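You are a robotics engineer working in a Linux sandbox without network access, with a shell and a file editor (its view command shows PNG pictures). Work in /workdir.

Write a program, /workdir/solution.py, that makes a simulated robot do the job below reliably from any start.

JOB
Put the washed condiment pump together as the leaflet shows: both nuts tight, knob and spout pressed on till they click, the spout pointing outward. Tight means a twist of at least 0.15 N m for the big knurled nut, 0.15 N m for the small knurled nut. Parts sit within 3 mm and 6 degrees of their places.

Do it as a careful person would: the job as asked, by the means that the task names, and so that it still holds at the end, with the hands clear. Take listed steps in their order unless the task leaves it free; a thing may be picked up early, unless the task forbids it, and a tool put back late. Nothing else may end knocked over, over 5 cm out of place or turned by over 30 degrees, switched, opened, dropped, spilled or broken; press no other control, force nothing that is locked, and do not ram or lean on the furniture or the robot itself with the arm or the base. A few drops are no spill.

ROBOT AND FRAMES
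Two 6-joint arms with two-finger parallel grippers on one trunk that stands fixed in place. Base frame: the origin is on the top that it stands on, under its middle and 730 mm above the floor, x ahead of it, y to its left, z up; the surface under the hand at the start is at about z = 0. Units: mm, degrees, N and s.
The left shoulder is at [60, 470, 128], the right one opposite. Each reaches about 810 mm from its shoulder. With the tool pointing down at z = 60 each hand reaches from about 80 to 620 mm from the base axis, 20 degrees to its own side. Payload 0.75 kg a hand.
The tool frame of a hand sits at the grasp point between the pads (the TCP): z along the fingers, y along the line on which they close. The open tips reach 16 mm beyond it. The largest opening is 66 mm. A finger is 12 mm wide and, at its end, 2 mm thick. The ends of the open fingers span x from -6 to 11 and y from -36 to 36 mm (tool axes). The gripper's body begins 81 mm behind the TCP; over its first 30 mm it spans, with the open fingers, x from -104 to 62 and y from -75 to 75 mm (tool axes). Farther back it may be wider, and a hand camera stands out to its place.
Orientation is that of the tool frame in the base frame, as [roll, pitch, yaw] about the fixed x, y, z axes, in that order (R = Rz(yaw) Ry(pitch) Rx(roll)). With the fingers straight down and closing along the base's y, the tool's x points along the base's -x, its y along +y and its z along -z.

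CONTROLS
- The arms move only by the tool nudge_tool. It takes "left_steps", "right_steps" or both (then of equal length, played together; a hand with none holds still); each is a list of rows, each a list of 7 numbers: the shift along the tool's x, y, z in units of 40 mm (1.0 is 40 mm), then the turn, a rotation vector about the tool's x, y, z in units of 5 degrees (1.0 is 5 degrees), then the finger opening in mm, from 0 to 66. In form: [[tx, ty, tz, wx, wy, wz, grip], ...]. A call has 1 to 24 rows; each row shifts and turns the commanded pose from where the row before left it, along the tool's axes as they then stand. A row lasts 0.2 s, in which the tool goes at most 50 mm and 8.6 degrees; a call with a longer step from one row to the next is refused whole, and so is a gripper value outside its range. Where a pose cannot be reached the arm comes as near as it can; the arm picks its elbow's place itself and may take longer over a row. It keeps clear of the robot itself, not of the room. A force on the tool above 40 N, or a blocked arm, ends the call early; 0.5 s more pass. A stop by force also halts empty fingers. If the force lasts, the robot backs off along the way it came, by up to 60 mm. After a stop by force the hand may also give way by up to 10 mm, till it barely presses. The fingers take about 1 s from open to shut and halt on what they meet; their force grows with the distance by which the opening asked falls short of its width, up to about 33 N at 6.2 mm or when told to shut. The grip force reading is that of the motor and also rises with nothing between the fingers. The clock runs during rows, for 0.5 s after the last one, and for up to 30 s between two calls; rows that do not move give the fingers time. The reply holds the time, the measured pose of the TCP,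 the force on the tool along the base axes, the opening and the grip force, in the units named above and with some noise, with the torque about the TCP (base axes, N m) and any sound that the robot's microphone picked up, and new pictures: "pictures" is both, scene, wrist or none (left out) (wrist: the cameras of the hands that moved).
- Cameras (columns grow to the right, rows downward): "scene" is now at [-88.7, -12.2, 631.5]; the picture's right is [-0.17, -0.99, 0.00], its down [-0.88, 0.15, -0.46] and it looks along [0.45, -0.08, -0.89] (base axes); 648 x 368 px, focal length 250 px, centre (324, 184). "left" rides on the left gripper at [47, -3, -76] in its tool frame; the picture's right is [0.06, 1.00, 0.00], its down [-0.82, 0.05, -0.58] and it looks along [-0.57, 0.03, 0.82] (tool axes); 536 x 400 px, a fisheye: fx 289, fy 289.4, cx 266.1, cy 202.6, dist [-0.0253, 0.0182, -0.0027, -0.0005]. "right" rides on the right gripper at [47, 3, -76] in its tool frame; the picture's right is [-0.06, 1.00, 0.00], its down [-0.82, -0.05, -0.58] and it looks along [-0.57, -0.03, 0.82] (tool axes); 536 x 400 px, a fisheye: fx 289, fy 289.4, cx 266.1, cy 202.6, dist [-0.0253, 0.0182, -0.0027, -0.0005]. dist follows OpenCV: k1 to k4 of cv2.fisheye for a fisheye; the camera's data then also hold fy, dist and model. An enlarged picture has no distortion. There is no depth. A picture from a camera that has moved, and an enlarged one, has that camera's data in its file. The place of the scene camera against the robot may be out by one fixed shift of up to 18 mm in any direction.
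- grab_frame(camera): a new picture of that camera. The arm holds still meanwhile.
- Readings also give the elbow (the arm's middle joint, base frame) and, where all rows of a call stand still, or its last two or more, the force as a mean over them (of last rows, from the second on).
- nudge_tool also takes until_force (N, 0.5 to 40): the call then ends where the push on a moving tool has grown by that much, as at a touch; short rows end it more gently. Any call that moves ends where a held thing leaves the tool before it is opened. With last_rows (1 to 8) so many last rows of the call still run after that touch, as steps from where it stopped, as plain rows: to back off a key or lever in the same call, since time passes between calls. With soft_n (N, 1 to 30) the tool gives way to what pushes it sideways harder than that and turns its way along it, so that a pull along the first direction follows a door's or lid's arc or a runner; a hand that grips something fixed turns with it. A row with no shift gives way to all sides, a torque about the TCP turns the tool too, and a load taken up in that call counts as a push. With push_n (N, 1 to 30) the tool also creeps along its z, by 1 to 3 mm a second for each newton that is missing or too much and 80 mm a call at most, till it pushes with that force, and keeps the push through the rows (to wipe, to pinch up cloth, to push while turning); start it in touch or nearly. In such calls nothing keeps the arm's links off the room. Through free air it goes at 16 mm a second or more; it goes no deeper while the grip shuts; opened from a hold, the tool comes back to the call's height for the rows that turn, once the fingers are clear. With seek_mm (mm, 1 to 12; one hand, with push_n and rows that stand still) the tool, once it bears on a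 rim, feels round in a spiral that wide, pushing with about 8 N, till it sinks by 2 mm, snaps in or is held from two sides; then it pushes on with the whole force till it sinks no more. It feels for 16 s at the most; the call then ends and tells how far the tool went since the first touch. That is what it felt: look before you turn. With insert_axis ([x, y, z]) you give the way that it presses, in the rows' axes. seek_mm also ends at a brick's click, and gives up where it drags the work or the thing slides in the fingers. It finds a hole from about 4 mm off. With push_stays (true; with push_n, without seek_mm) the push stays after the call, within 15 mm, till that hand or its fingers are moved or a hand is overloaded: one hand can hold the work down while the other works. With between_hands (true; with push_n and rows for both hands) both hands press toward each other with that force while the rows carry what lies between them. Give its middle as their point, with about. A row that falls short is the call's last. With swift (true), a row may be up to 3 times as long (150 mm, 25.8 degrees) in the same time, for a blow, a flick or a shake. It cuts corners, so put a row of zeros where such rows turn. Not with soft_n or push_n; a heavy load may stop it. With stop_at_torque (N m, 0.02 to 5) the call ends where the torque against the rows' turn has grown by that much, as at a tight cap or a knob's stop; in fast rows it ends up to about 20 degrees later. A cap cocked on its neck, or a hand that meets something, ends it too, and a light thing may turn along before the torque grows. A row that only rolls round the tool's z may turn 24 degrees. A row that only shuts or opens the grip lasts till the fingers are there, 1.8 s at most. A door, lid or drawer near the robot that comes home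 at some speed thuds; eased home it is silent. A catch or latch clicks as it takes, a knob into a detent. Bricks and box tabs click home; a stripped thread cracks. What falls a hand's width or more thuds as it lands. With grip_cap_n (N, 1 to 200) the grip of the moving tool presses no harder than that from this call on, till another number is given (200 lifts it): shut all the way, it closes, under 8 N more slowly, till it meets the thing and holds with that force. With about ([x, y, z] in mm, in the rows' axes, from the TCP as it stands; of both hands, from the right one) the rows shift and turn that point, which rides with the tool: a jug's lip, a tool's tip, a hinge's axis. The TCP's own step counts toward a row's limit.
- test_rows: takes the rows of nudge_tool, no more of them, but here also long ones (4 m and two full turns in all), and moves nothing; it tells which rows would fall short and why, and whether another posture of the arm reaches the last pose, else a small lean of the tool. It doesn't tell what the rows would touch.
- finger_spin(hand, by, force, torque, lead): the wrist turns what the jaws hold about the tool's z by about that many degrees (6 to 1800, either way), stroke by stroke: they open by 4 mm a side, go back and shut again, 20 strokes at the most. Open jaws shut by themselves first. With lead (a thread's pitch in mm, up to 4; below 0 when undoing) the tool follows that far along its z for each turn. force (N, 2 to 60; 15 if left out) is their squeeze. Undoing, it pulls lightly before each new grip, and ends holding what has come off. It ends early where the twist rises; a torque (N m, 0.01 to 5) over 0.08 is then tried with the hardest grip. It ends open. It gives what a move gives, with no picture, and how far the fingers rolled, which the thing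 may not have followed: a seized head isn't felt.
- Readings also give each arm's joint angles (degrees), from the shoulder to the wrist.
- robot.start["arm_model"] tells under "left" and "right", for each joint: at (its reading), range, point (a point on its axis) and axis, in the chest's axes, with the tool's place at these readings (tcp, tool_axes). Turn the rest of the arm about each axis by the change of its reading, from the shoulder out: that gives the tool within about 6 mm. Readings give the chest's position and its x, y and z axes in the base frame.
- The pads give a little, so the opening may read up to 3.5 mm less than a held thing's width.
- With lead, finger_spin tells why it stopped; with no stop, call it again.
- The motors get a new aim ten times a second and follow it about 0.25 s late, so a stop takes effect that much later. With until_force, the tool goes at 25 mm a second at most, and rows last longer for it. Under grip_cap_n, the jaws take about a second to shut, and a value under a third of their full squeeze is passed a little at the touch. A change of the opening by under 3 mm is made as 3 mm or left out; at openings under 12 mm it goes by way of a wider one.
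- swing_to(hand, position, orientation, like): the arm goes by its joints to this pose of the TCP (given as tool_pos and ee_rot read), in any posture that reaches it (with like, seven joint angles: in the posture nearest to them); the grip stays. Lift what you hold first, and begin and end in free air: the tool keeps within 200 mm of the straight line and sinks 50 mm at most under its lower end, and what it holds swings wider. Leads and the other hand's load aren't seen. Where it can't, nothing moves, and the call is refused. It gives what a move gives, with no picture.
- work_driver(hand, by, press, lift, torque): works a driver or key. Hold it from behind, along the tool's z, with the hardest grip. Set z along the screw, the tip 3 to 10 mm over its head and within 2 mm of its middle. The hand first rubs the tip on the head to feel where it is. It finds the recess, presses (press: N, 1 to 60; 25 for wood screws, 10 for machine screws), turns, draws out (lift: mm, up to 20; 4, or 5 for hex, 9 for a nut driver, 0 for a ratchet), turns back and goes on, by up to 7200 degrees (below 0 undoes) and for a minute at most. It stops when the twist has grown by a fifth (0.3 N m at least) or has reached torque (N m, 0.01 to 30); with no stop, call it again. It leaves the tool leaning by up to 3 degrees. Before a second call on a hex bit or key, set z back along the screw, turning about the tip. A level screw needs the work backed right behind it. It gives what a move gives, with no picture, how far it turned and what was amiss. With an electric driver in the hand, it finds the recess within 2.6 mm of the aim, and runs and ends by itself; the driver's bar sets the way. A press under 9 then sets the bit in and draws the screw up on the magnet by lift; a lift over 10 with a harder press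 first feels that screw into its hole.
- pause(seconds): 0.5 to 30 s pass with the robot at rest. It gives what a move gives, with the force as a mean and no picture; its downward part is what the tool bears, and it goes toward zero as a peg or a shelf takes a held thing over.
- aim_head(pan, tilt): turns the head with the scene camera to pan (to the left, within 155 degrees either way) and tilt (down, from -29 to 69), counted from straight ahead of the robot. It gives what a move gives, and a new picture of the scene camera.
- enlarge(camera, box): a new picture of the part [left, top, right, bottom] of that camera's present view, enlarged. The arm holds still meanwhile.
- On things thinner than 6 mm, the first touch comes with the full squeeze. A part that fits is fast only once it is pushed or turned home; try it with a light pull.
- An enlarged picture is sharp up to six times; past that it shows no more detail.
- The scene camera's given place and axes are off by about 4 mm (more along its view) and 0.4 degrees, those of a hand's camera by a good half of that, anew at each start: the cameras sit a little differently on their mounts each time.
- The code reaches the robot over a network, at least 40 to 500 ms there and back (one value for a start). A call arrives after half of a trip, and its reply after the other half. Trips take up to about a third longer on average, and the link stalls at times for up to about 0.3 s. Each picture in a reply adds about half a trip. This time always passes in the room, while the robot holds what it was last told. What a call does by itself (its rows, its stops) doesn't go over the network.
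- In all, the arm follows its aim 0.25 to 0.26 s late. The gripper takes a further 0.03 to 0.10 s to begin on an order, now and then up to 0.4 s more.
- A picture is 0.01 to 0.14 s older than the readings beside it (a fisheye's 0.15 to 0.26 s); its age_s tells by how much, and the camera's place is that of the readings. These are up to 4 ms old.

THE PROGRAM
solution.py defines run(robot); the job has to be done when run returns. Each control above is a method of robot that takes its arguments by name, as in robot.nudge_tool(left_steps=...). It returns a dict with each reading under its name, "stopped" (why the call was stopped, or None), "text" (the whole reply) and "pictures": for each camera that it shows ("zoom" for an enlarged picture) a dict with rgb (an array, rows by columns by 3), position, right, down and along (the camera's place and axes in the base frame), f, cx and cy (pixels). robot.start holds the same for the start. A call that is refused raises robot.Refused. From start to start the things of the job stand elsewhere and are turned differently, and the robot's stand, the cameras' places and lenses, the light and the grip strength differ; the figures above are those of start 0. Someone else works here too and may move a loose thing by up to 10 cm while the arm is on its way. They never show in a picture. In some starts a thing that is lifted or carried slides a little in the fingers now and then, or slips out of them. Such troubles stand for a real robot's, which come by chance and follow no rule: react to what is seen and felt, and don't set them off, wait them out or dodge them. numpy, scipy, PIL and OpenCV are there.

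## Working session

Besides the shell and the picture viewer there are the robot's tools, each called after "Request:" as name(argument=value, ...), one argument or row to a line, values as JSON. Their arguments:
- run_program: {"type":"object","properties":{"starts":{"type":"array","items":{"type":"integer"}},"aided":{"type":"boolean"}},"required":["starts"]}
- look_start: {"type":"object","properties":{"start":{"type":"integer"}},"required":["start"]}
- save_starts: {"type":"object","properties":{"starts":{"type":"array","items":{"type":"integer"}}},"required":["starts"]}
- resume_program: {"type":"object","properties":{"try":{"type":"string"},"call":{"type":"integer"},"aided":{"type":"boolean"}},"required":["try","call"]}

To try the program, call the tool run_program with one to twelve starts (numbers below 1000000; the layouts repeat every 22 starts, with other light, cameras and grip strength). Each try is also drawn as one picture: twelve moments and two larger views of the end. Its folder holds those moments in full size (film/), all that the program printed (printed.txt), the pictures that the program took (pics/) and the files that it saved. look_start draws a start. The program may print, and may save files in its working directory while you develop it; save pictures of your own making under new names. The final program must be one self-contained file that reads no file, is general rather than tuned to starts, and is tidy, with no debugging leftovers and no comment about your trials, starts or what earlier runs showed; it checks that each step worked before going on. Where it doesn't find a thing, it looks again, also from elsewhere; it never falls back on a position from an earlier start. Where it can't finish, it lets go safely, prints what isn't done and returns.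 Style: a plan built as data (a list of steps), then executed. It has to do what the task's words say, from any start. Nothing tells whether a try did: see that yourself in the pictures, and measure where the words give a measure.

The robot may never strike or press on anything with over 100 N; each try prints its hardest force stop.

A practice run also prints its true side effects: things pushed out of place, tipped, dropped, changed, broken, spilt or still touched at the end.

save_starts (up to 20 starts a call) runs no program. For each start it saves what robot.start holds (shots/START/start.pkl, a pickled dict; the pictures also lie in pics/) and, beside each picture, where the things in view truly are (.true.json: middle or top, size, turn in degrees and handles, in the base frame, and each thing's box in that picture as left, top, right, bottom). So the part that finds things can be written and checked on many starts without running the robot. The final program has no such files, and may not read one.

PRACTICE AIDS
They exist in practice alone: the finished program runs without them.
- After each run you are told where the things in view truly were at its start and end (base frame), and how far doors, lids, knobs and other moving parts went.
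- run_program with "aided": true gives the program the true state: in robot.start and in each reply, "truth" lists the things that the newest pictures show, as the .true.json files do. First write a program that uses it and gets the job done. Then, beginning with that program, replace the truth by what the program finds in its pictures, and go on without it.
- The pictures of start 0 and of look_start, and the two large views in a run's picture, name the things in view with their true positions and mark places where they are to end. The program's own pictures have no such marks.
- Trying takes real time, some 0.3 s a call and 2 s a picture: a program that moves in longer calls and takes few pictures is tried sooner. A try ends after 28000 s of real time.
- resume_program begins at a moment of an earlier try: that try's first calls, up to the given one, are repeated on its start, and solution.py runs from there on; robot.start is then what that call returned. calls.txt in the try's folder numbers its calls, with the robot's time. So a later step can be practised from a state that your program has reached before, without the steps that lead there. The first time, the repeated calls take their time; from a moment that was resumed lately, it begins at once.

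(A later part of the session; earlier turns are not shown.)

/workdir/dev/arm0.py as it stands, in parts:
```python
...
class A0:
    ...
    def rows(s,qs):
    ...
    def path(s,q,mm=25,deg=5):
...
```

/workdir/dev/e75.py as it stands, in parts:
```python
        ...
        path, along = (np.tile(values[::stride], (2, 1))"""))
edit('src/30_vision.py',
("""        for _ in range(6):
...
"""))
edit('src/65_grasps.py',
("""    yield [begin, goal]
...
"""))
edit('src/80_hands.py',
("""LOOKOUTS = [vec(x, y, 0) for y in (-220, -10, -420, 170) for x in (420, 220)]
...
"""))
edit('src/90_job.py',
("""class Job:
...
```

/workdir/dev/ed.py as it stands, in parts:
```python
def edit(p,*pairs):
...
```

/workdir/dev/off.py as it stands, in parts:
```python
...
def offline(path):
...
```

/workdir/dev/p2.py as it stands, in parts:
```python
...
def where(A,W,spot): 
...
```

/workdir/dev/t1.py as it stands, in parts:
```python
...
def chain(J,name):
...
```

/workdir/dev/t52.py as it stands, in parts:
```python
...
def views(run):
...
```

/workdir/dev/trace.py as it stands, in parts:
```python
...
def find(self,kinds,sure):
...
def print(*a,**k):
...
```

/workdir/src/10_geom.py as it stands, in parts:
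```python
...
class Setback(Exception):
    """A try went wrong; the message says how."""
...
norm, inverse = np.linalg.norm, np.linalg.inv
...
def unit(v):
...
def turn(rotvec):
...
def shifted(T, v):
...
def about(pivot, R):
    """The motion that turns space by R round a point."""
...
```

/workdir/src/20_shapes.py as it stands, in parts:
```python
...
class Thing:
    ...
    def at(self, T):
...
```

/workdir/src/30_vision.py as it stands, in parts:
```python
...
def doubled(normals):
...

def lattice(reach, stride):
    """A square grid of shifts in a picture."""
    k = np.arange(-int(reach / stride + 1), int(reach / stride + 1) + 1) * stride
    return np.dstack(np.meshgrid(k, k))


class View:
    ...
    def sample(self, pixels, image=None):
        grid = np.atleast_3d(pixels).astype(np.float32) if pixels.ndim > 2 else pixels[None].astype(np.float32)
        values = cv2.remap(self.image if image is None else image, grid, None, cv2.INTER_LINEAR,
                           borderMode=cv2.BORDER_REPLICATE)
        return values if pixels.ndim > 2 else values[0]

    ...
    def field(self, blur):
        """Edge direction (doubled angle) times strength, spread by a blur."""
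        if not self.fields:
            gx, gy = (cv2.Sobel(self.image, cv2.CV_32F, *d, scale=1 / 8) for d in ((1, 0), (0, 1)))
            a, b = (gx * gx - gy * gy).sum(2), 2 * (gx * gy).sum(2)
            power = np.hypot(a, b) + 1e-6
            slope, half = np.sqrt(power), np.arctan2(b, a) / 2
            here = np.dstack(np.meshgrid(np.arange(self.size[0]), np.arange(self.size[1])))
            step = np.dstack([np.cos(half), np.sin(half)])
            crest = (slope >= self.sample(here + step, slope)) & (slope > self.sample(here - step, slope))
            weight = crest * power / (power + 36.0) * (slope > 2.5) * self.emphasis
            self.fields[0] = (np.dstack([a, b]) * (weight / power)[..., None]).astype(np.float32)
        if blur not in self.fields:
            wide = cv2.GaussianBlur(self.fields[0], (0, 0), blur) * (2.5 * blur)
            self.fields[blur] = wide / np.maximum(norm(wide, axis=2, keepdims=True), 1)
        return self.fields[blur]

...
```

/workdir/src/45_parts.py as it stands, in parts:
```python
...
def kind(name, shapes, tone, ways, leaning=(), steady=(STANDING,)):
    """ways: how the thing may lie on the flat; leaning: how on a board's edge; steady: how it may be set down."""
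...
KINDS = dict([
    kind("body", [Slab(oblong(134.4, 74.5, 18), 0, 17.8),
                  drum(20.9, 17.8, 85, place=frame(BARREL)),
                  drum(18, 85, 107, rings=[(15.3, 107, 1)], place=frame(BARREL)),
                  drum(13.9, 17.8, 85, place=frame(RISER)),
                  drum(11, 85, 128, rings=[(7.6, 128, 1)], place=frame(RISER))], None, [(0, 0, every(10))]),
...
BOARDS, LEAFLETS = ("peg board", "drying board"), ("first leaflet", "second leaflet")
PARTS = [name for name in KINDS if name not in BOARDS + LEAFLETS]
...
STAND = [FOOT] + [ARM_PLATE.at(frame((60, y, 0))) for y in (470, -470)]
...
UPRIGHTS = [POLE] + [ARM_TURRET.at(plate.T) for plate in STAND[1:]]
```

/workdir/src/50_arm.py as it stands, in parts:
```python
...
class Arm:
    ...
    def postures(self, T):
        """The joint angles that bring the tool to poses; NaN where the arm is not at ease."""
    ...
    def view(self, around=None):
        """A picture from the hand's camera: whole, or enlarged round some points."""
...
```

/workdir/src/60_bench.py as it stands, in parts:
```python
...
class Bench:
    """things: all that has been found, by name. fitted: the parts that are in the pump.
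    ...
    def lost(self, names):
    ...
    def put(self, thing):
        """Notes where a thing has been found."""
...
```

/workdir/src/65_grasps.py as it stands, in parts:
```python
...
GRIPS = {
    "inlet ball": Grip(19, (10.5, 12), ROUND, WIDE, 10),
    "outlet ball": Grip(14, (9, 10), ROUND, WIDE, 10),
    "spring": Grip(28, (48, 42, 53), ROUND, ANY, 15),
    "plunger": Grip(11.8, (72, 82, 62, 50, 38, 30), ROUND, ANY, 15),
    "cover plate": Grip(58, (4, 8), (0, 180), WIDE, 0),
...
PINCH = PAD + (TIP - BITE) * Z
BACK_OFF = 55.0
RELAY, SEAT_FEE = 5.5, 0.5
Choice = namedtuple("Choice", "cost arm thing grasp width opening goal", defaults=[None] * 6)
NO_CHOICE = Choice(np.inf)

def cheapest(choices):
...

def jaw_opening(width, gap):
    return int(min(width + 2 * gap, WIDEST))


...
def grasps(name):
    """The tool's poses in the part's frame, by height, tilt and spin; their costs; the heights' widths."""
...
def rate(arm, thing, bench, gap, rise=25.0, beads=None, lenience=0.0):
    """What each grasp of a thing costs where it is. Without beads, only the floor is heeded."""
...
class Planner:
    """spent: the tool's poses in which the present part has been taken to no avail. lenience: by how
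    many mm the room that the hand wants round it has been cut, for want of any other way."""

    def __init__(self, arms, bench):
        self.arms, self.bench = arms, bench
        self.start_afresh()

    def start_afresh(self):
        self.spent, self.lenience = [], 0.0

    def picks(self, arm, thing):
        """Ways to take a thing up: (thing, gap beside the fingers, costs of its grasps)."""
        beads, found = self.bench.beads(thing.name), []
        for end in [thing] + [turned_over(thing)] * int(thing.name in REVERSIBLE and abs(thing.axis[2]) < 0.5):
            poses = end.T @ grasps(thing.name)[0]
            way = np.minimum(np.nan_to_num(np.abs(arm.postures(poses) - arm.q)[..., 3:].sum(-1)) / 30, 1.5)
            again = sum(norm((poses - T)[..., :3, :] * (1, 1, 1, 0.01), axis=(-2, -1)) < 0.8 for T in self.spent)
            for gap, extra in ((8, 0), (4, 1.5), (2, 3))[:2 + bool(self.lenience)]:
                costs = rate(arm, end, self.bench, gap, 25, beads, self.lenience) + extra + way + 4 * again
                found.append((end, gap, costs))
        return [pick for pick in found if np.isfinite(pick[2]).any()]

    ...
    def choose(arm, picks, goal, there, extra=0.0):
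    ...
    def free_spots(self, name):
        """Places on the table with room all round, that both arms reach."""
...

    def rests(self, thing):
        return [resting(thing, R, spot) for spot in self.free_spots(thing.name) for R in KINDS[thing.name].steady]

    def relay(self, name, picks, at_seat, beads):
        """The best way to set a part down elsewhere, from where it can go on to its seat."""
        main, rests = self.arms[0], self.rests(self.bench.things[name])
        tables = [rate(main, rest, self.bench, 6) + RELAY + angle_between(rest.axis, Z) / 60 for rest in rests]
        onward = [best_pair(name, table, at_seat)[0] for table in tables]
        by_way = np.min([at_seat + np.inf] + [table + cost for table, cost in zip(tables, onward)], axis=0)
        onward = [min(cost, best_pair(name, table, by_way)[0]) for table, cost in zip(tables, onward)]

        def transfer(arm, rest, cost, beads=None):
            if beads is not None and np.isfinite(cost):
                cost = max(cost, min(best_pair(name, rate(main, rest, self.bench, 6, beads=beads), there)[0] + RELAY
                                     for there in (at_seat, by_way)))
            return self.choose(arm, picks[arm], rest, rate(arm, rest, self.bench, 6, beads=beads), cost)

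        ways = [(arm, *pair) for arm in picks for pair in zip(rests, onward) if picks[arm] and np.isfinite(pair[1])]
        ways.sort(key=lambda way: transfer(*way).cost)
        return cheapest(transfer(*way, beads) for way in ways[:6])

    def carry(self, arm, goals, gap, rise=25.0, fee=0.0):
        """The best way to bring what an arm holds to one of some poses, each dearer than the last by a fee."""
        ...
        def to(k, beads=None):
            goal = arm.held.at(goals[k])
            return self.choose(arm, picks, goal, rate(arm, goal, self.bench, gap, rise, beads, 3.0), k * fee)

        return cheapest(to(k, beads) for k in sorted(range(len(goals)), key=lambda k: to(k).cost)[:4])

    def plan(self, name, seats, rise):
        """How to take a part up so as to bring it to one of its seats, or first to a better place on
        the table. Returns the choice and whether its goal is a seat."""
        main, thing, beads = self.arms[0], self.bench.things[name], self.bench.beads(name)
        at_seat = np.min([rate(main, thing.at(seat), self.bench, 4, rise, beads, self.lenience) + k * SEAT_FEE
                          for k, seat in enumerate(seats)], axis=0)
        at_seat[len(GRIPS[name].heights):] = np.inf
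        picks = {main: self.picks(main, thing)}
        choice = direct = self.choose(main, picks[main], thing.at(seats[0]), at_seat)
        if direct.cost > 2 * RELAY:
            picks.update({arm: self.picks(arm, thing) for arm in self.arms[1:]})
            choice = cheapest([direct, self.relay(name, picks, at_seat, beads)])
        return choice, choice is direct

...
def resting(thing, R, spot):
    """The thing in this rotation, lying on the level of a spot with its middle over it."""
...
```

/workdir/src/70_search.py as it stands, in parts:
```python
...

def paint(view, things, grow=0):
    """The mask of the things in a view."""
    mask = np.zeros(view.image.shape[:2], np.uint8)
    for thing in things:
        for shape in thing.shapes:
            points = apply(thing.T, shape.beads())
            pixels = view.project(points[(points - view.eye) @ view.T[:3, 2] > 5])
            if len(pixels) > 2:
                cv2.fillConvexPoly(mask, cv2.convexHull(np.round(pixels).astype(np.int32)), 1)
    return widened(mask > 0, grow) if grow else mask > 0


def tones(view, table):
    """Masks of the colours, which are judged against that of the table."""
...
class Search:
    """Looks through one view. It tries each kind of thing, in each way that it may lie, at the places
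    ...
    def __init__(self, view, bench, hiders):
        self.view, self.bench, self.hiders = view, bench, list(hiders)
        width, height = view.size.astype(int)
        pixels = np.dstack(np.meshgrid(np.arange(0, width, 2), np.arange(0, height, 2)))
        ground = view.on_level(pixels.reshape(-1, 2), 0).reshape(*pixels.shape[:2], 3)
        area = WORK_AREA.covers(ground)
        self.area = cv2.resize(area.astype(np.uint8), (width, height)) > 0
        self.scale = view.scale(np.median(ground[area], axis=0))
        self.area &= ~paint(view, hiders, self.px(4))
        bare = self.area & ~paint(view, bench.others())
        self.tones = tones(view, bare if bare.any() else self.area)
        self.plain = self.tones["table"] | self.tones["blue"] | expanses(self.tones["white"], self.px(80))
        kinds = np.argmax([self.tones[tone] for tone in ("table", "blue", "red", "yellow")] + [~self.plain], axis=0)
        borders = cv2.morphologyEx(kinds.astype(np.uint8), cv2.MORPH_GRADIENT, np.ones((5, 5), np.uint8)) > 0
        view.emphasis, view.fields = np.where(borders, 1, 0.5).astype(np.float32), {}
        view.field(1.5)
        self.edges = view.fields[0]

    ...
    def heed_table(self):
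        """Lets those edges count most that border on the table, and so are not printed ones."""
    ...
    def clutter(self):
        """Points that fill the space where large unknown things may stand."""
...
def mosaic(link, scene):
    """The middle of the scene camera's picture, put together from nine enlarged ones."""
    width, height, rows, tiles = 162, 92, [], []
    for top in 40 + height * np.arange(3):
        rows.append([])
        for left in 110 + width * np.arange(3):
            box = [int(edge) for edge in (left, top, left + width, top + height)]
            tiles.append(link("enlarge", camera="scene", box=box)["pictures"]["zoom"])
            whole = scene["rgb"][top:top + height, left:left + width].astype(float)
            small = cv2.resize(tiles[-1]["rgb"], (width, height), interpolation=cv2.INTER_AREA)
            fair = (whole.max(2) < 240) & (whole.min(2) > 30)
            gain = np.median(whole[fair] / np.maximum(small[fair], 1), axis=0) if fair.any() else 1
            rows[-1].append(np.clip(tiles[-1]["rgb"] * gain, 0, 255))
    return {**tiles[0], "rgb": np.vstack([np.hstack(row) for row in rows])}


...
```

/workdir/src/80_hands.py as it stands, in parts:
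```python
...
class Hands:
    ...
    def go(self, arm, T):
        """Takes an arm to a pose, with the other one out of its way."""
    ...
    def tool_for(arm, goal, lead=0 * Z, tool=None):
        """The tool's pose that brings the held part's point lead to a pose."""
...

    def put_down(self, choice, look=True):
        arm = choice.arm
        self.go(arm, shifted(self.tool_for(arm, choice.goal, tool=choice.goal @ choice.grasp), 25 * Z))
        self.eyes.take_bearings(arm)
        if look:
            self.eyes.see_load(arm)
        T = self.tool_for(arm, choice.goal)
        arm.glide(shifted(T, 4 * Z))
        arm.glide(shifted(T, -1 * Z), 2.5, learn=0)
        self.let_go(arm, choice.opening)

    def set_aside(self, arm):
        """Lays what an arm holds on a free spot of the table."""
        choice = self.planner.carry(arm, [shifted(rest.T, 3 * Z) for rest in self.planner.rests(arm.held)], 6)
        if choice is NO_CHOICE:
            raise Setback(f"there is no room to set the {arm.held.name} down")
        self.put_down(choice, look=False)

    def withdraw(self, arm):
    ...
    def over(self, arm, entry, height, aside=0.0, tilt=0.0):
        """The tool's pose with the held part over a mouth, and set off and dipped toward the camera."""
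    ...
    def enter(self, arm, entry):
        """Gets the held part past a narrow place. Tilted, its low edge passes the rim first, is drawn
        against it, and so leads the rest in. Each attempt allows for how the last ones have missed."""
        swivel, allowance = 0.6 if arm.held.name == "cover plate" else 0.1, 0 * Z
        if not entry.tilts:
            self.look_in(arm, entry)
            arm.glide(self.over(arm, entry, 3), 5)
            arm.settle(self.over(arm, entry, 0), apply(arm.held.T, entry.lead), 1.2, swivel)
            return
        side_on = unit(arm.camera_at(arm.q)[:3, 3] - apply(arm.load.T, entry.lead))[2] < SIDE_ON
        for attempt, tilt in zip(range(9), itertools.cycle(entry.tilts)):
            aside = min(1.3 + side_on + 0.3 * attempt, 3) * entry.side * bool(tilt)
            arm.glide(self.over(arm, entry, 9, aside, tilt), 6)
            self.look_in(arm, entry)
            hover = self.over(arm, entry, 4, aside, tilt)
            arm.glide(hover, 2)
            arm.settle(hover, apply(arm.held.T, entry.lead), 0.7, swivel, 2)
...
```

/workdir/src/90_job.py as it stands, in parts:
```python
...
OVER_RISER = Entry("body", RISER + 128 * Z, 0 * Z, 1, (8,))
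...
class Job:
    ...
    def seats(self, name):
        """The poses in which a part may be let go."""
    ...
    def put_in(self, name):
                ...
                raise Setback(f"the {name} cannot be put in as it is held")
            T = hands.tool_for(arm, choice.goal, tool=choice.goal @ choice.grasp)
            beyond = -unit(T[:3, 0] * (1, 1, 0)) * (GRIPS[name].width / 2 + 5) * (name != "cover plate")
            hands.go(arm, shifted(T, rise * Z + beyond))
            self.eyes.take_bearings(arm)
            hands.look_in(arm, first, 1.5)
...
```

```bash
cd /workdir; export OMP_NUM_THREADS=1 OPENBLAS_NUM_THREADS=1; sed -n 1,70p src/75_eyes.py; sed -n 132,260p src/75_eyes.py
```

```text
# ---------------------------------------------------------------------------
# Keeping the bench up to date by what the cameras show.
# ---------------------------------------------------------------------------

FAINT, SURE, PLAIN = 0.3, 0.5, 0.7
SIDE_ON = 0.45


def level(T):
    """The pose stood upright on the table."""
    return frame(T[:3, 3] * (1, 1, 0), turn(Z * bearing(T[:3, 0])))


def carried(old, new):
    """The motion from one pose of a part to another, less the spin where that is of no account."""
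    if old.name in UNSYMMETRIC:
        return new.T @ inverse(old.T)
    return shifted(about(old.middle, turn_onto(old.axis, new.axis)), new.middle - old.middle)


def along_axes(R, shifts, turns):
    """A doubt with these scatters along and round the axes of R."""
    both = block_diag(R, R)
    return both @ spread(*shifts, *turns) @ both.T


def refit(thing, view, pivot, doubt, hiders, anew=False):
    """The thing where the view shows it, and how well it shows. Where it shows poorly, the doubt is
    widened. A spring has to be tried in several spins."""
    spring, trials = thing.name == "spring", []
    loose = np.r_[0 * Z, thing.axis] * (10 if spring else 0)
    for factor, handicap in ((1, 0), (9, 0.08)):
        for spin in range(0, 360, 40) if spring and (anew or handicap) else (0,):
            spun = thing.moved(about(thing.middle, turn(thing.axis * spin)))
            found = sight([spun], view, pivot, factor * doubt + thing.doubt + np.outer(loose, loose), hiders)
            seen = spun.moved(found.move)
            trials.append((seen, view.agreement([seen], hiders), handicap))
        seen, score, _ = max(trials, key=lambda trial: trial[1] - trial[2])
        if score > SURE + 0.1:
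            break
    seen.doubt = thing.doubt / 3
    return seen, score


def is_red(view, ball):
    red, green, _ = view.sample(view.project(ball.middle + circle(4, 2)[0] * 4)).mean(0)
    return red > 1.7 * green


class Eyes:
    """Takes the pictures and notes on the bench what they show. head is the scene camera's true pose."""

    def __init__(self, link, bench):
        self.link, self.bench, self.head = link, bench, None

    @staticmethod
    def hiders(arm):
        return [arm.fingers] + ([] if arm.held is None else [arm.load])

    def overview(self):
        """The scene camera's picture of the bench: whole, and enlarged."""
        picture = self.link("aim_head", pan=-8, tilt=62)["pictures"]["scene"]
        view = View(picture, self.head)
        if self.head is None:
            locate_camera(view)
            self.head = view.T
        return view, View(mosaic(self.link, picture), self.head)

            handicap = 0.06 * bool(slide or swing) + 0.007 * (slide + abs(swing))
            return *refit(thing, view, pivot, doubt, [arm.fingers] + self.bench.pump), handicap

        trials = [moved(0, 0)]
        sure, plain = (SURE - 0.08, SURE) if load.name == "spring" else (SURE, PLAIN)
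        if trials[0][1] < plain:
            trials += [moved(*way) for way in itertools.product((0, 3.5, 7), (0, -9, 9, -20, 20)) if any(way)]
        seen, score, _ = max(trials, key=lambda trial: trial[1] - trial[2])
        if score >= sure:
            arm.held = seen.moved(inverse(tool))
        elif fresh or trials[0][1] < FAINT:
            raise Setback(f"the {load.name} has shifted in the fingers")

    def see_touching(self, arm, view, lead, height):
        """The same for a part whose point lead is known to bear on a rim at this height. That tells
        how far off it is, unless it is seen from the side."""
        load = arm.load
        point = apply(load.T, lead)
        ray = unit(point - view.eye)
        if ray[2] > -SIDE_ON or abs(height - point[2]) > 2.5:
            return
        load = load.at(shifted(load.T, ray * (height - point[2]) / ray[2]))
        doubt = spread(1, 1, 0.1, 0, 0, 0) + along_axes(arm.tool[:3, :3], 0 * Z, (0.3, 0.5, 0.3))
        seen, score = refit(load, view, apply(load.T, lead), doubt, [arm.fingers] + self.bench.pump)
        if score >= SURE:
            arm.held = seen.moved(inverse(arm.tool))

    def see_pump(self, arm, mm=1.0):
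        """Finds the pump again, by all in it but the plunger, which may lean. Returns the picture,
        which also shows the arm's load."""
        bench, hiders = self.bench, self.hiders(arm)
        body = bench.things["body"]
        view = arm.view(np.concatenate([thing.beads() for thing in bench.pump + hiders[1:]]))
        back = level(body.T) @ inverse(body.T)
        things = [thing.moved(back) for thing in bench.pump if thing.name != "plunger"]
        hiders += [thing for thing in bench.pump if thing.name == "plunger"]
        posts = apply(level(body.T), [BARREL + 100 * Z, RISER + 100 * Z])
        pivot = min(posts, key=lambda post: norm(post - arm.tool[:3, 3]))

        def within(mm, yaw):
            spun, doubt = about(pivot, turn(Z * yaw)), spread(mm, mm, 0.5, 0.2, 0.2, 0.7 * mm)
            found = sight([thing.moved(spun) for thing in things], view, pivot, doubt, hiders)
            return found._replace(move=found.move @ spun)

        found = within(mm, 0)
        if found.share < 0.58:
            wider = max((within(3 * mm, yaw) for yaw in range(-9, 10, 3)), key=lambda other: other.share)
            found = wider if wider.share > found.share + 0.08 else found
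        if found.share >= 0.35:
            bench.move_pump(found.move @ back)
        elif found.count > 100:
            bench.doubted.add("body")
            raise Setback("the pump is not where it was")
        if found.share >= 0.5 and "cover plate" in bench.fitted:
            self.see_plate(arm, view)
        return view

    def see_plate(self, arm, view):
        """Finds where the cover plate lies, within the play of its holes."""
        self.see_fitted(arm, view, "cover plate", spread(0.2, 0.2, 0.01, 0.01, 0.01, 0.4))
        plate, middle = self.bench.things["cover plate"], self.bench.in_pump(85 * Z)
        play = norm(apply(plate.T, [BARREL, RISER]) - apply(middle, [BARREL, RISER]), axis=1).max()
        self.bench.put(plate.at(between(middle, plate.T, 1 / max(play, 1))))

    def shows_in_barrel(self, view, thing, mm):
        """How well a part shows in the barrel or through its mouth."""
        lid = Thing("lid", [Slab(oblong(200, 200), 106, 107, holes=[(0, 0, 15.3)])], self.bench.in_pump(BARREL))
        return refit(thing, view, thing.middle, spread(mm, mm, mm, 0.1, 0.1, 0.1), [lid], True)[1]

    def see_fitted(self, arm, view, name, doubt):
        """Finds how a part stands in the pump. Tells whether it shows."""
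        thing, hiders = self.bench.things[name], self.hiders(arm) + self.bench.others(name)
        spins = [thing.at(thing.T @ frame(R=turn(Z * yaw))) for yaw in (range(-60, 61, 2) if name == "spout" else (0,))]
        spins.sort(key=lambda spun: -view.agreement([spun], hiders, 3))
        trials = (refit(spun, view, spun.T[:3, 3], doubt, hiders) for spun in spins[:5])
        seen, score = max(trials, key=lambda trial: trial[1])
        if score >= SURE:
            self.bench.things[name] = seen
        return score >= SURE
```

```bash
cd /workdir/dev; export OMP_NUM_THREADS=1 OPENBLAS_NUM_THREADS=1; cat > t71.py <<'E'
from t52 import *
import tracemalloc, resource
tracemalloc.start()
def pk(tag):
    c,p=tracemalloc.get_traced_memory(); print(tag,'cur %d peak %d rss %d'%(c>>20,p>>20,resource.getrusage(0).ru_maxrss>>10),'%.1f'%time.process_time()); tracemalloc.reset_peak()
pk('start')
V,M=views(sys.argv[1]); pk('views'); print(M.image.shape)
B=Bench(); S=Search(V,B,UPRIGHTS+STAND); S.heed_table(); pk('search whole'); S.find([KINDS[n] for n in LEAFLETS],.22); pk('leaflets')
S=Search(M,B,UPRIGHTS+STAND); pk('search mosaic')
for names,sure in ((BOARDS,.35),(['body'],.35),(PARTS[1:9],.6),(PARTS[1:],.35)): S.find([KINDS[n] for n in B.lost(names)],sure); pk(names[0])
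S.clutter(); pk('clutter')
E
python t71.py 072_start2201
```

```text
start cur 0 peak 0 rss 85 0.5
views cur 36 peak 66 rss 155 0.8
(1104, 1944, 3)
search whole cur 44 peak 67 rss 159 0.9
leaflets cur 41 peak 56 rss 160 2.3
search mosaic cur 88 peak 314 rss 426 3.0
peg board cur 75 peak 158 rss 426 12.0
body cur 75 peak 158 rss 426 15.6
cover plate cur 76 peak 158 rss 426 38.1
cover plate cur 76 peak 157 rss 426 63.6
clutter cur 76 peak 102 rss 426 63.7
```

```bash
cd /workdir/dev; export OMP_NUM_THREADS=1 OPENBLAS_NUM_THREADS=1; cat ed.py; cat > /tmp/e1.py <<'E'
import sys; sys.path.insert(0,'/workdir/dev')
from ed import edit
edit('src/30_vision.py',
('''def lattice(reach, stride):''','''def steepness(image):
    """The two parts of a picture's squared slope, with its direction doubled."""
    gx, gy = (cv2.Sobel(image, cv2.CV_32F, *d, scale=1 / 8) for d in ((1, 0), (0, 1)))
    dot = functools.partial(np.einsum, "ijk,ijk->ij")
    return dot(gx, gx) - dot(gy, gy), 2 * dot(gx, gy)


def lattice(reach, stride):'''),
('''            gx, gy = (cv2.Sobel(self.image, cv2.CV_32F, *d, scale=1 / 8) for d in ((1, 0), (0, 1)))
            a, b = (gx * gx - gy * gy).sum(2), 2 * (gx * gy).sum(2)
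''','''            a, b = steepness(self.image)
'''),
('''np.dstack(np.meshgrid(np.arange(self.size[0]), np.arange(self.size[1])))''','''np.dstack(np.meshgrid(*(np.arange(length, dtype=np.float32) for length in self.size)))'''),
('''            self.fields[0] = (np.dstack([a, b]) * (weight / power)[..., None]).astype(np.float32)''','''            self.fields[0] = np.dstack([a, b]) * (weight / power)[..., None]'''),
('''        grid = np.atleast_3d(pixels).astype(np.float32) if pixels.ndim > 2 else pixels[None].astype(np.float32)
''','''        grid = np.asarray(pixels if pixels.ndim > 2 else pixels[None], np.float32)
'''))
edit('src/70_search.py',
('''        pixels = np.dstack(np.meshgrid(np.arange(0, width, 2), np.arange(0, height, 2)))''','''        pixels = np.dstack(np.meshgrid(np.arange(0, width, 4), np.arange(0, height, 4)))'''),
('''            rows[-1].append(np.clip(tiles[-1]["rgb"] * gain, 0, 255))''','''            rows[-1].append(np.clip(tiles[-1]["rgb"] * gain, 0, 255).astype(np.float32))'''),
('''        kinds = np.argmax([self.tones[tone] for tone in ("table", "blue", "red", "yellow")] + [~self.plain], axis=0)
        borders = cv2.morphologyEx(kinds.astype(np.uint8), cv2.MORPH_GRADIENT, np.ones((5, 5), np.uint8)) > 0
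        view.emphasis, view.fields = np.where(borders, 1, 0.5).astype(np.float32), {}
''','''        kinds = [self.tones[tone] for tone in ("table", "blue", "red", "yellow")] + [~self.plain]
        view.emphasis, view.fields = np.where(borders(kinds), 1, 0.5).astype(np.float32), {}
'''),
('''def paint(view, things, grow=0):''','''def borders(masks):
    """Where, within two pixels, one of the masks gives way to another."""
    kinds = np.argmax(masks, axis=0).astype(np.uint8)
    return cv2.morphologyEx(kinds, cv2.MORPH_GRADIENT, np.ones((5, 5), np.uint8)) > 0


def paint(view, things, grow=0):'''))
E
cd /workdir; python /tmp/e1.py; cd dev; python t71.py 072_start2201; python - <<'E'
from t52 import *
V,M=views('072_start2201'); print(V.field(1.5).dtype, V.fields[0].dtype)
E
```

```text
def edit(p,*pairs):
    p='/workdir/'+p; s=open(p).read()
    for a,b in pairs:
        assert s.count(a)==1,(p,a,s.count(a))
        s=s.replace(a,b)
    open(p,'w').write(s)
def swap(p,a,b,new):
    p='/workdir/'+p; s=open(p).read(); i=s.index(a); j=s.index(b,i) if b else len(s)
    open(p,'w').write(s[:i]+new+s[j:])
start cur 0 peak 0 rss 85 0.5
views cur 36 peak 66 rss 155 0.7
(1104, 1944, 3)
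search whole cur 44 peak 56 rss 155 0.8
leaflets cur 41 peak 56 rss 155 2.1
search mosaic cur 88 peak 216 rss 335 2.6
peg board cur 75 peak 158 rss 335 11.7
body cur 75 peak 158 rss 335 15.9
cover plate cur 76 peak 158 rss 335 38.8
cover plate cur 76 peak 157 rss 335 62.8
clutter cur 76 peak 102 rss 336 62.9
float32 float32
```

```bash
cd /workdir; cat > /tmp/e2.py <<'E'
import sys; sys.path.insert(0,'/workdir/dev')
from ed import edit, swap
edit('src/65_grasps.py',
('''def jaw_opening(width, gap):''','''def sifted(ways, assess, beads, count):
    """The cheapest of many ways. They are ranked without beads, which is quick, and then assessed
    with them in that order: so many, and more as long as none will do."""
    costs, best = [assess(way).cost for way in ways], NO_CHOICE
    for rank, k in enumerate(np.argsort(costs)):
        if costs[k] >= best.cost or (rank >= count and best is not NO_CHOICE):
            break
        best = cheapest([best, assess(ways[k], beads)])
    return best


def jaw_opening(width, gap):'''),
('''RELAY, SEAT_FEE = 5.5, 0.5
''','''RELAY, SEAT_FEE = 5.5, 0.5
DIPPED = about(PINCH, turn(Y * -10))
'''),
('''    """spent: the tool's poses in which the present part has been taken to no avail. lenience: by how
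    many mm the room that the hand wants round it has been cut, for want of any other way."""''',
'''    """spent: the tool's poses that have been tried with the present part to no avail. lenience: by how
    many mm the room that the hand wants round it has been cut, for want of any other way."""'''),
('''    def picks(self, arm, thing):''','''    def staleness(self, thing):
        """What each grasp of a thing costs more for having been tried there already."""
        poses = thing.T @ grasps(thing.name)[0]
        return 4 * sum(norm((poses - T)[..., :3, :] * (1, 1, 1, 0.01), axis=(-2, -1)) < 0.8 for T in self.spent)

    def picks(self, arm, thing):'''),
('''            again = sum(norm((poses - T)[..., :3, :] * (1, 1, 1, 0.01), axis=(-2, -1)) < 0.8 for T in self.spent)
''',''),
('''+ extra + way + 4 * again
''','''+ extra + way + self.staleness(end)
'''),
('''    def rests(self, thing):
        return [resting(thing, R, spot) for spot in self.free_spots(thing.name) for R in KINDS[thing.name].steady]
''','''    def rests(self, thing, rotations):
        return [resting(thing, R, spot) for spot in self.free_spots(thing.name) for R in rotations]
'''),
('''self.rests(self.bench.things[name])''','''self.rests(self.bench.things[name], KINDS[name].steady)'''),
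('''        def transfer(arm, rest, cost, beads=None):
            if beads is not None and np.isfinite(cost):''','''        def transfer(way, beads=None):
            arm, rest, cost = way
            if beads is not None:'''),
('''        ways.sort(key=lambda way: transfer(*way).cost)
        return cheapest(transfer(*way, beads) for way in ways[:6])
''','''        return sifted(ways, transfer, beads, 6)
'''),
('''            return self.choose(arm, picks, goal, rate(arm, goal, self.bench, gap, rise, beads, 3.0), k * fee)

        return cheapest(to(k, beads) for k in sorted(range(len(goals)), key=lambda k: to(k).cost)[:4])
''','''            there = rate(arm, goal, self.bench, gap, rise, beads, 3.0) + self.staleness(goal)
            return self.choose(arm, picks, goal, there, k * fee)

        return sifted(range(len(goals)), to, beads, 4)
'''),
('''        the table. Returns the choice and whether its goal is a seat."""
        main, thing, beads = self.arms[0], self.bench.things[name], self.bench.beads(name)
        at_seat = np.min([rate(main, thing.at(seat), self.bench, 4, rise, beads, self.lenience) + k * SEAT_FEE
                          for k, seat in enumerate(seats)], axis=0)
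''','''        the table. At a seat the hand should be free to dip. Returns the choice and whether its goal is a seat."""
        main, thing, beads = self.arms[0], self.bench.things[name], self.bench.beads(name)
        at_seat = np.min([rate(main, thing.at(seat), self.bench, 4, rise, beads, self.lenience) + k * SEAT_FEE
                          + 4 * np.isnan(main.postures(seat @ grasps(name)[0] @ DIPPED)[..., 0])
                          for k, seat in enumerate(seats)], axis=0)
'''))
edit('src/80_hands.py',
('''    def put_down(self, choice, look=True):
        arm = choice.arm
        self.go(arm, shifted(self.tool_for(arm, choice.goal, tool=choice.goal @ choice.grasp), 25 * Z))
''','''    def bring(self, choice, shift):
        """Carries the held part to its goal, but for a shift."""
        T = choice.goal @ choice.grasp
        self.planner.spent.append(T)
        self.go(choice.arm, shifted(self.tool_for(choice.arm, choice.goal, tool=T), shift))

    def put_down(self, choice, look=True):
        arm = choice.arm
        self.bring(choice, 25 * Z)
'''),
('''        choice = self.planner.carry(arm, [shifted(rest.T, 3 * Z) for rest in self.planner.rests(arm.held)], 6)
        if choice is NO_CHOICE:
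            raise Setback(f"there is no room to set the {arm.held.name} down")
        self.put_down(choice, look=False)
''','''        kind = KINDS[arm.held.name]
        for rotations, gap in ((kind.steady, 6), (kind.rests, 3)):
            goals = [shifted(rest.T, 3 * Z) for rest in self.planner.rests(arm.held, rotations)]
            choice = self.planner.carry(arm, goals, gap)
            if choice is not NO_CHOICE:
                return self.put_down(choice, look=False)
        raise Setback(f"there is no room to set the {arm.held.name} down")
'''),
('''            aside = min(1.3 + side_on + 0.3 * attempt, 3) * entry.side * bool(tilt)
''','''            while tilt and np.isnan(arm.postures(self.over(arm, entry, 3, 0, tilt + 2))).any():
                tilt -= 1
            aside = min(1.3 + side_on + 0.3 * attempt, 3) * entry.side * bool(tilt)
'''))
edit('src/90_job.py',
('''            T = hands.tool_for(arm, choice.goal, tool=choice.goal @ choice.grasp)
            beyond = -unit(T[:3, 0] * (1, 1, 0)) * (GRIPS[name].width / 2 + 5) * (name != "cover plate")
            hands.go(arm, shifted(T, rise * Z + beyond))
''','''            beyond = -unit((choice.goal @ choice.grasp)[:3, 0] * (1, 1, 0)) * (GRIPS[name].width / 2 + 5)
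            hands.bring(choice, rise * Z + beyond * (name != "cover plate"))
'''))
E
python /tmp/e2.py; cd dev; export OMP_NUM_THREADS=1 OPENBLAS_NUM_THREADS=1; cat mc.py; cat > t70.py <<'E'
from off import *
J=offline('072_start2201/state_r420.pkl'); A=J.arm; H=J.hands
k=KINDS['spout']
for rot,gap in ((k.steady,6),(k.rests,3)):
    t=time.process_time(); c=J.planner.carry(A,[shifted(r.T,3*Z) for r in J.planner.rests(A.held,rot)],gap); print(c.cost,c.goal,time.process_time()-t)
# tilt direction check
c=J.planner.carry(A,J.seats('spout'),4,30,SEAT_FEE); e=OVER_RISER
print(A.chain.postures(H.over(A,e,0,0,0)),A.chain.postures(H.over(A,e,0,0,10)),A.chain.postures(H.over(A,e,0,0,0)@DIPPED))
J=offline('072_start2201/state_10.pkl'); t=time.process_time()
c,d=J.planner.plan('spout',J.seats('spout'),30); print(c.cost,d,c.arm.side,c.goal[:3,3],time.process_time()-t)
J.bench.put(c.thing.at(c.goal)); c,d=J.planner.plan('spout',J.seats('spout'),30); print(c.cost,d,c.arm.side,c.arm.postures(c.goal@c.grasp))
E
python t70.py
```

```text
from off import *
rng=np.random.default_rng(int(sys.argv[1])); N=int(sys.argv[2]); names=sys.argv[3:]
STEP={s.part:k for k,s in reversed(list(enumerate(PLAN)))}
runs=['049_start1','049_start2','049_start3','049_start4','049_start5','049_start12','050_start8','050_start9','050_start11','050_start13','051_start15','051_start16','051_start28','051_start41']
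def place(J,name):
    B=J.bench; others=B.others(name,*BOARDS); K=KINDS[name]
    tree=cKDTree(np.concatenate([t.beads() for t in others+[POLE,FOOT,ARM_BASE]]+[B.clutter])[:,:2][np.concatenate([t.beads() for t in others+[POLE,FOOT,ARM_BASE]]+[B.clutter])[:,2]<130])
    while True:
        p=vec(rng.uniform(70,600),rng.uniform(-540,215),0)
        ways={'spout':[(0,178),(82,90),(-82,90)],'spring':[(0,0),(0,90)],'plunger':[(0,0),(0,96.3)],'knob':[(0,0),(0,0),(0,90),(0,180)],'big nut':[(0,0),(0,0),(0,180)],'first collar':[(0,0),(0,90)],'small nut':[(0,180)]}.get(name,[(0,0)])
        spin,pitch=ways[rng.integers(len(ways))]
        t=resting(K.thing,rests((spin,pitch,[rng.uniform(0,360)]))[0],p); b=t.beads()
        t=t.at(shifted(t.T,Z*max(0,(B.floor(b)-b[:,2]).max()))); b=t.beads()
        if tree.query(b[:,:2])[0].min()<22 or norm(p)<110 or norm(p)>690: continue
        if p[0]>500 and -340<p[1]<50: continue
        pegs=np.concatenate([x.beads()[x.beads()[:,2]>9] for x in B.others() if x.name in BOARDS])
        if cKDTree(pegs).query(b)[0].min()<4 or t.contains(pegs).any(): continue
        return t,pitch
for i in range(N):
  for name in names:
    name=name.replace('_',' '); run=runs[rng.integers(len(runs))]; J=offline(f'{run}/state_{STEP[name]}.pkl'); t,pitch=place(J,name); J.bench.things[name]=t
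    f=FITTINGS[name]; rise=J.hands.mouth(f.entries[0])[2,3]+20-f.release; s=[]; ok=False
    for k in range(9):
        c,d=J.planner.plan(name,J.seats(name),rise)
        if c is NO_CHOICE:
            s.append('-'); J.planner.lenience+=1
            if J.planner.lenience>4: break
            continue
        s.append('%s%.0f(w%.0f)'%('D' if d else c.arm.side[0],c.cost,c.width))
        if d: ok=True; break
        J.bench.things[name]=c.thing.at(c.goal)
    print('ok  ' if ok else 'FAIL',run,name,t.middle.round(0),pitch,' '.join(s),flush=True)
    if not ok or '-' in s: pickle.dump((run,name,t.T),open(f'/tmp/mc_{sys.argv[1]}_{i}_{name[:3]}.pkl','wb'))
5.867256622540445 [[  -0.7    -0.1    -0.71  152.25]
 [  -0.7    -0.1     0.71 -204.59]
 [  -0.14    0.99    0.     17.5 ]
 [   0.      0.      0.      1.  ]] 15.027115345
6.741340643497358 [[  -0.98   -0.14   -0.1   148.46]
 [  -0.1    -0.01    0.99 -136.09]
 [  -0.14    0.99    0.     17.5 ]
 [   0.      0.      0.      1.  ]] 50.831246801
[  41.54   25.29   84.39   25.52  114.49 -148.86] [  40.17   31.02   80.83   29.89  121.66 -148.5 ] [  40.31   30.79   81.25   29.84  121.49 -148.49]
30.62989740277275 False left [114.59 -87.75  14.5 ] 39.261094911
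9.654148461133898 True right [  41.24   26.49   84.05   24.62  114.77 -148.36]
```

```bash
cd /workdir; cat > /tmp/e3.py <<'E'
import sys; sys.path.insert(0,'/workdir/dev')
from ed import edit, swap
edit('src/65_grasps.py',
('''main.postures(seat @ grasps(name)[0] @ DIPPED)''','''main.postures(shifted(seat, rise * Z) @ grasps(name)[0] @ DIPPED)'''))
edit('src/80_hands.py',
('''self.over(arm, entry, 3, 0, tilt + 2))).any():''','''self.over(arm, entry, 9, 0, tilt + 2))).any():'''))
E
python /tmp/e3.py; cd dev; export OMP_NUM_THREADS=1 OPENBLAS_NUM_THREADS=1; cat > t70.py <<'E'
from off import *
J=offline('072_start2201/state_10.pkl'); t=time.process_time()
c,d=J.planner.plan('spout',J.seats('spout'),30); print(c.cost,d,c.arm.side,c.goal[:3,3],time.process_time()-t)
J.bench.put(c.thing.at(c.goal)); c,d=J.planner.plan('spout',J.seats('spout'),30); print(c.cost,d,c.arm.side,c.arm.postures(c.goal@c.grasp))
E
python t70.py; cd ..; python dev/t61.py 072; for d in runs/072_*; do echo $d; cat $d/printed.txt | head -5; done; grep -h "PLAN" runs/072_*/log.txt | awk '{for(i=1;i<=NF;i++) if($i=="cost" && $(i+1)>9) print}' | cut -c1-200
```

```text
31.331767703280217 False left [114.59 -87.75  14.5 ] 40.371222521
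10.314595298939576 True right [  39.98   32.09   80.6    28.86  121.98 -148.02]
art2201 
art2202 spout: (1.0,-0.1) ok
art2203 
art2206 
art2207 small nut: (-0.1,0.8) ok | big nut: ok (0.5,1.0) ok
art2209 
art2210 cover plate: ok (1.0,0.8) ok | small nut: (0.3,0.9) (-0.5,-0.2) ok | spout: (-0.8,2.1) ok
art2213 spring: (-0.3,-0.5) ok | spout: (-1.4,0.7) ok
art2214 spout: (1.0,-0.4) ok
art2217 
art2218 
art2219 small nut: (-0.4,2.0) ok | first collar: (-2.0,1.9) (1.1,-1.5) ok
runs/072_start2201
put the spout on the riser: there is no clear way for the arm
put the spout on the riser: the arm does not reach there
put the spout on the riser: there is no room to set the spout down
put the spout on the riser: the arm does not reach there
put the spout on the riser: there is no room to set the spout down
runs/072_start2202
put the knob on the rod: the knob is not where it was
put the knob on the rod: the knob is not where it was
The pump is put together.
runs/072_start2203
The pump is put together.
runs/072_start2206
runs/072_start2207
put the knob on the rod: the knob is not where it was
The pump is put together.
runs/072_start2209
runs/072_start2210
put the spout on the riser: the spout has shifted in the fingers
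The pump is put together.
runs/072_start2213
The pump is put together.
runs/072_start2214
The pump is put together.
runs/072_start2217
The pump is put together.
runs/072_start2218
The pump is put together.
runs/072_start2219
The pump is put together.
[351 1101s] PLAN spout relay left cost 30.6 open 45 tilt -120.0 [-22.  56.  57. -58.  87. 114.] [ -76.   39.   76.  -32.   53. -104.] [460. 120.  19.] [115. -88.  14.]
[363 1352s] PLAN spout relay left cost 30.9 open 45 tilt 140.0 [-27.  54.  50. -38.  86. -72.] [-72.  37.  90. -68.  43. 116.] [460. 120.  19.] [115. -88.  14.]
[390 1469s] PLAN spout direct right cost 9.2 open 45 tilt 50.0 [101.  11. 132. -68.  40. -70.] [  41.   26.   84.   25.  115. -148.] [ 121. -120.   11.] [ 251. -193.  118.]
[81 549s] PLAN plunger direct right cost 17.2 open 19 tilt 70.0 [ 28.  42.  75.  41.  80. 104.] [  24.   41.   73.   57.  110. -131.] [ 414. -141.   13.] [ 358. -153.   79.]
[325 1283s] PLAN spout direct right cost 11.9 open 45 tilt 60.0 [ 86.  49.  63. -41.  89. -62.] [nan nan nan nan nan nan] [215. -10.  14.] [ 373. -222.  118.]
[458 1680s] PLAN knob direct right cost 9.2 open 53 tilt 80.0 [  54.  -17.  150.   -9.   42. -129.] [ 71.  35.  78. -67. 113. 116.] [ 210. -313.   19.] [ 358. -154.  165.]
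[465 1702s] PLAN knob direct right cost 10.4 open 53 tilt -80.0 [ 67.  -8. 144. -26.  54.  77.] [ 71.  35.  78. -67. 113. -63.] [ 209. -313.   20.] [ 358. -154.  165.]
[324 1403s] PLAN spout relay left cost 27.7 open 45 tilt 140.0 [-30.  29.  99. -50.  57. -75.] [-74.  47.  71. -61.  47. 102.] [362. 124.  20.] [ 115. -148.   14.]
[353 1543s] PLAN spout direct right cost 10.6 open 45 tilt 60.0 [ 97.  -1. 142. -54.  29. -81.] [ 69.  10. 117. -67.  71. 125.] [ 121. -180.    9.] [ 359. -209.  118.]
[327 1096s] PLAN spout relay left cost 24.2 open 52 tilt -180.0 [ -56.   19.  104.   11.   57. -102.] [-83.  36.  76.   6.  62. -41.] [295. 133.  19.] [125. -62.  14.]
[353 1458s] PLAN spout relay left cost 19.5 open 52 tilt 39.0 [-36.  37.  76.  -5.  49.  28.] [ -86.   20.  105.   15.   67. -138.] [498. 155.  12.] [125. 122.  14.]
[380 1660s] PLAN spout direct right cost 12.2 open 45 tilt 70.0 [ 85.  18. 109. -26.  49. -77.] [nan nan nan nan nan nan] [149. -30.  13.] [ 318. -126.  118.]
[14 287s] PLAN inlet ball relay left cost 9.7 open 35 tilt 20.0 [-39.  32.  85.  -3.  42.   8.] [-83.  41.  69.  -3.  50.   8.] [479. 119.  10.] [ 120. -120.    0.]
[324 971s] PLAN outlet ball relay left cost 10.0 open 30 tilt -0.0 [-35.  31.  87.  -2.  63.  11.] [ -78.   37.   75.   -2.   68. -123.] [438. 195.   7.] [150. -30.   0.]
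[373 1282s] PLAN spout relay right cost 28.7 open 45 tilt -130.0 [ 64.  36.  88.  69.  40. -98.] [ 41.  14. 126.  33.  72.  20.] [172.  99.  19.] [ 169. -237.   14.]
[395 1416s] PLAN spout direct right cost 10.4 open 45 tilt 60.0 [ 90.  -2. 144. -41.  48. -57.] [nan nan nan nan nan nan] [ 152. -208.   10.] [ 286. -120.  118.]
[82 553s] PLAN plunger direct right cost 9.3 open 27 tilt 50.0 [ 52.  56.  41.  12.  34. -17.] [ 68.  25.  80. -43.  96. 113.] [488. 134.  49.] [ 341. -138.   78.]
[332 1395s] PLAN spout relay right cost 26.1 open 52 tilt -171.0 [ 66.  39.  74. -24.  76. -43.] [ 87.  -1. 140. -20.  62. -36.] [321. -29.  17.] [ 125. -302.   14.]
[359 1481s] PLAN spout direct right cost 10.6 open 45 tilt 60.0 [ 54.   5. 133.  14.  71.  -4.] [nan nan nan nan nan nan] [ 120. -270.   11.] [ 361. -207.  118.]
[310 979s] PLAN spout direct right cost 9.1 open 45 tilt 60.0 [70. 42. 72.  8. 96.  5.] [  28.    2.  129.   89.   36. -120.] [151. -48.  11.] [ 389. -171.  118.]
[44 368s] PLAN spring relay left cost 13.5 open 44 tilt 60.0 [-47.  48.  59.  19.  96.  38.] [-57.  40.  83. -47.  97. 135.] [427. 193.  14.] [150.  60.  -0.]
[104 571s] PLAN plunger relay left cost 27.6 open 27 tilt -120.0 [-37.  46.  62.  16.  53. 134.] [-80.  44.  65.  25.  66.  90.] [580. 148.  12.] [192. -60.  17.]
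[126 627s] PLAN plunger direct right cost 9.2 open 27 tilt 70.0 [57. 36. 80. 20. 79. 52.] [  28.   39.   76.   56.  107. -124.] [241. -60.  14.] [ 342. -136.   79.]
[372 1336s] PLAN spout relay right cost 27.0 open 45 tilt 140.0 [ 31.  29.  97.  46.  34. 107.] [112.  15. 133. -48.  68. 142.] [ 455. -109.   19.] [ 101. -213.   14.]
[319 1079s] PLAN spout direct right cost 15.8 open 45 tilt 100.0 [66. 43. 63.  7. 64. 11.] [nan nan nan nan nan nan] [255.  85.  20.] [ 336. -229.  118.]
```

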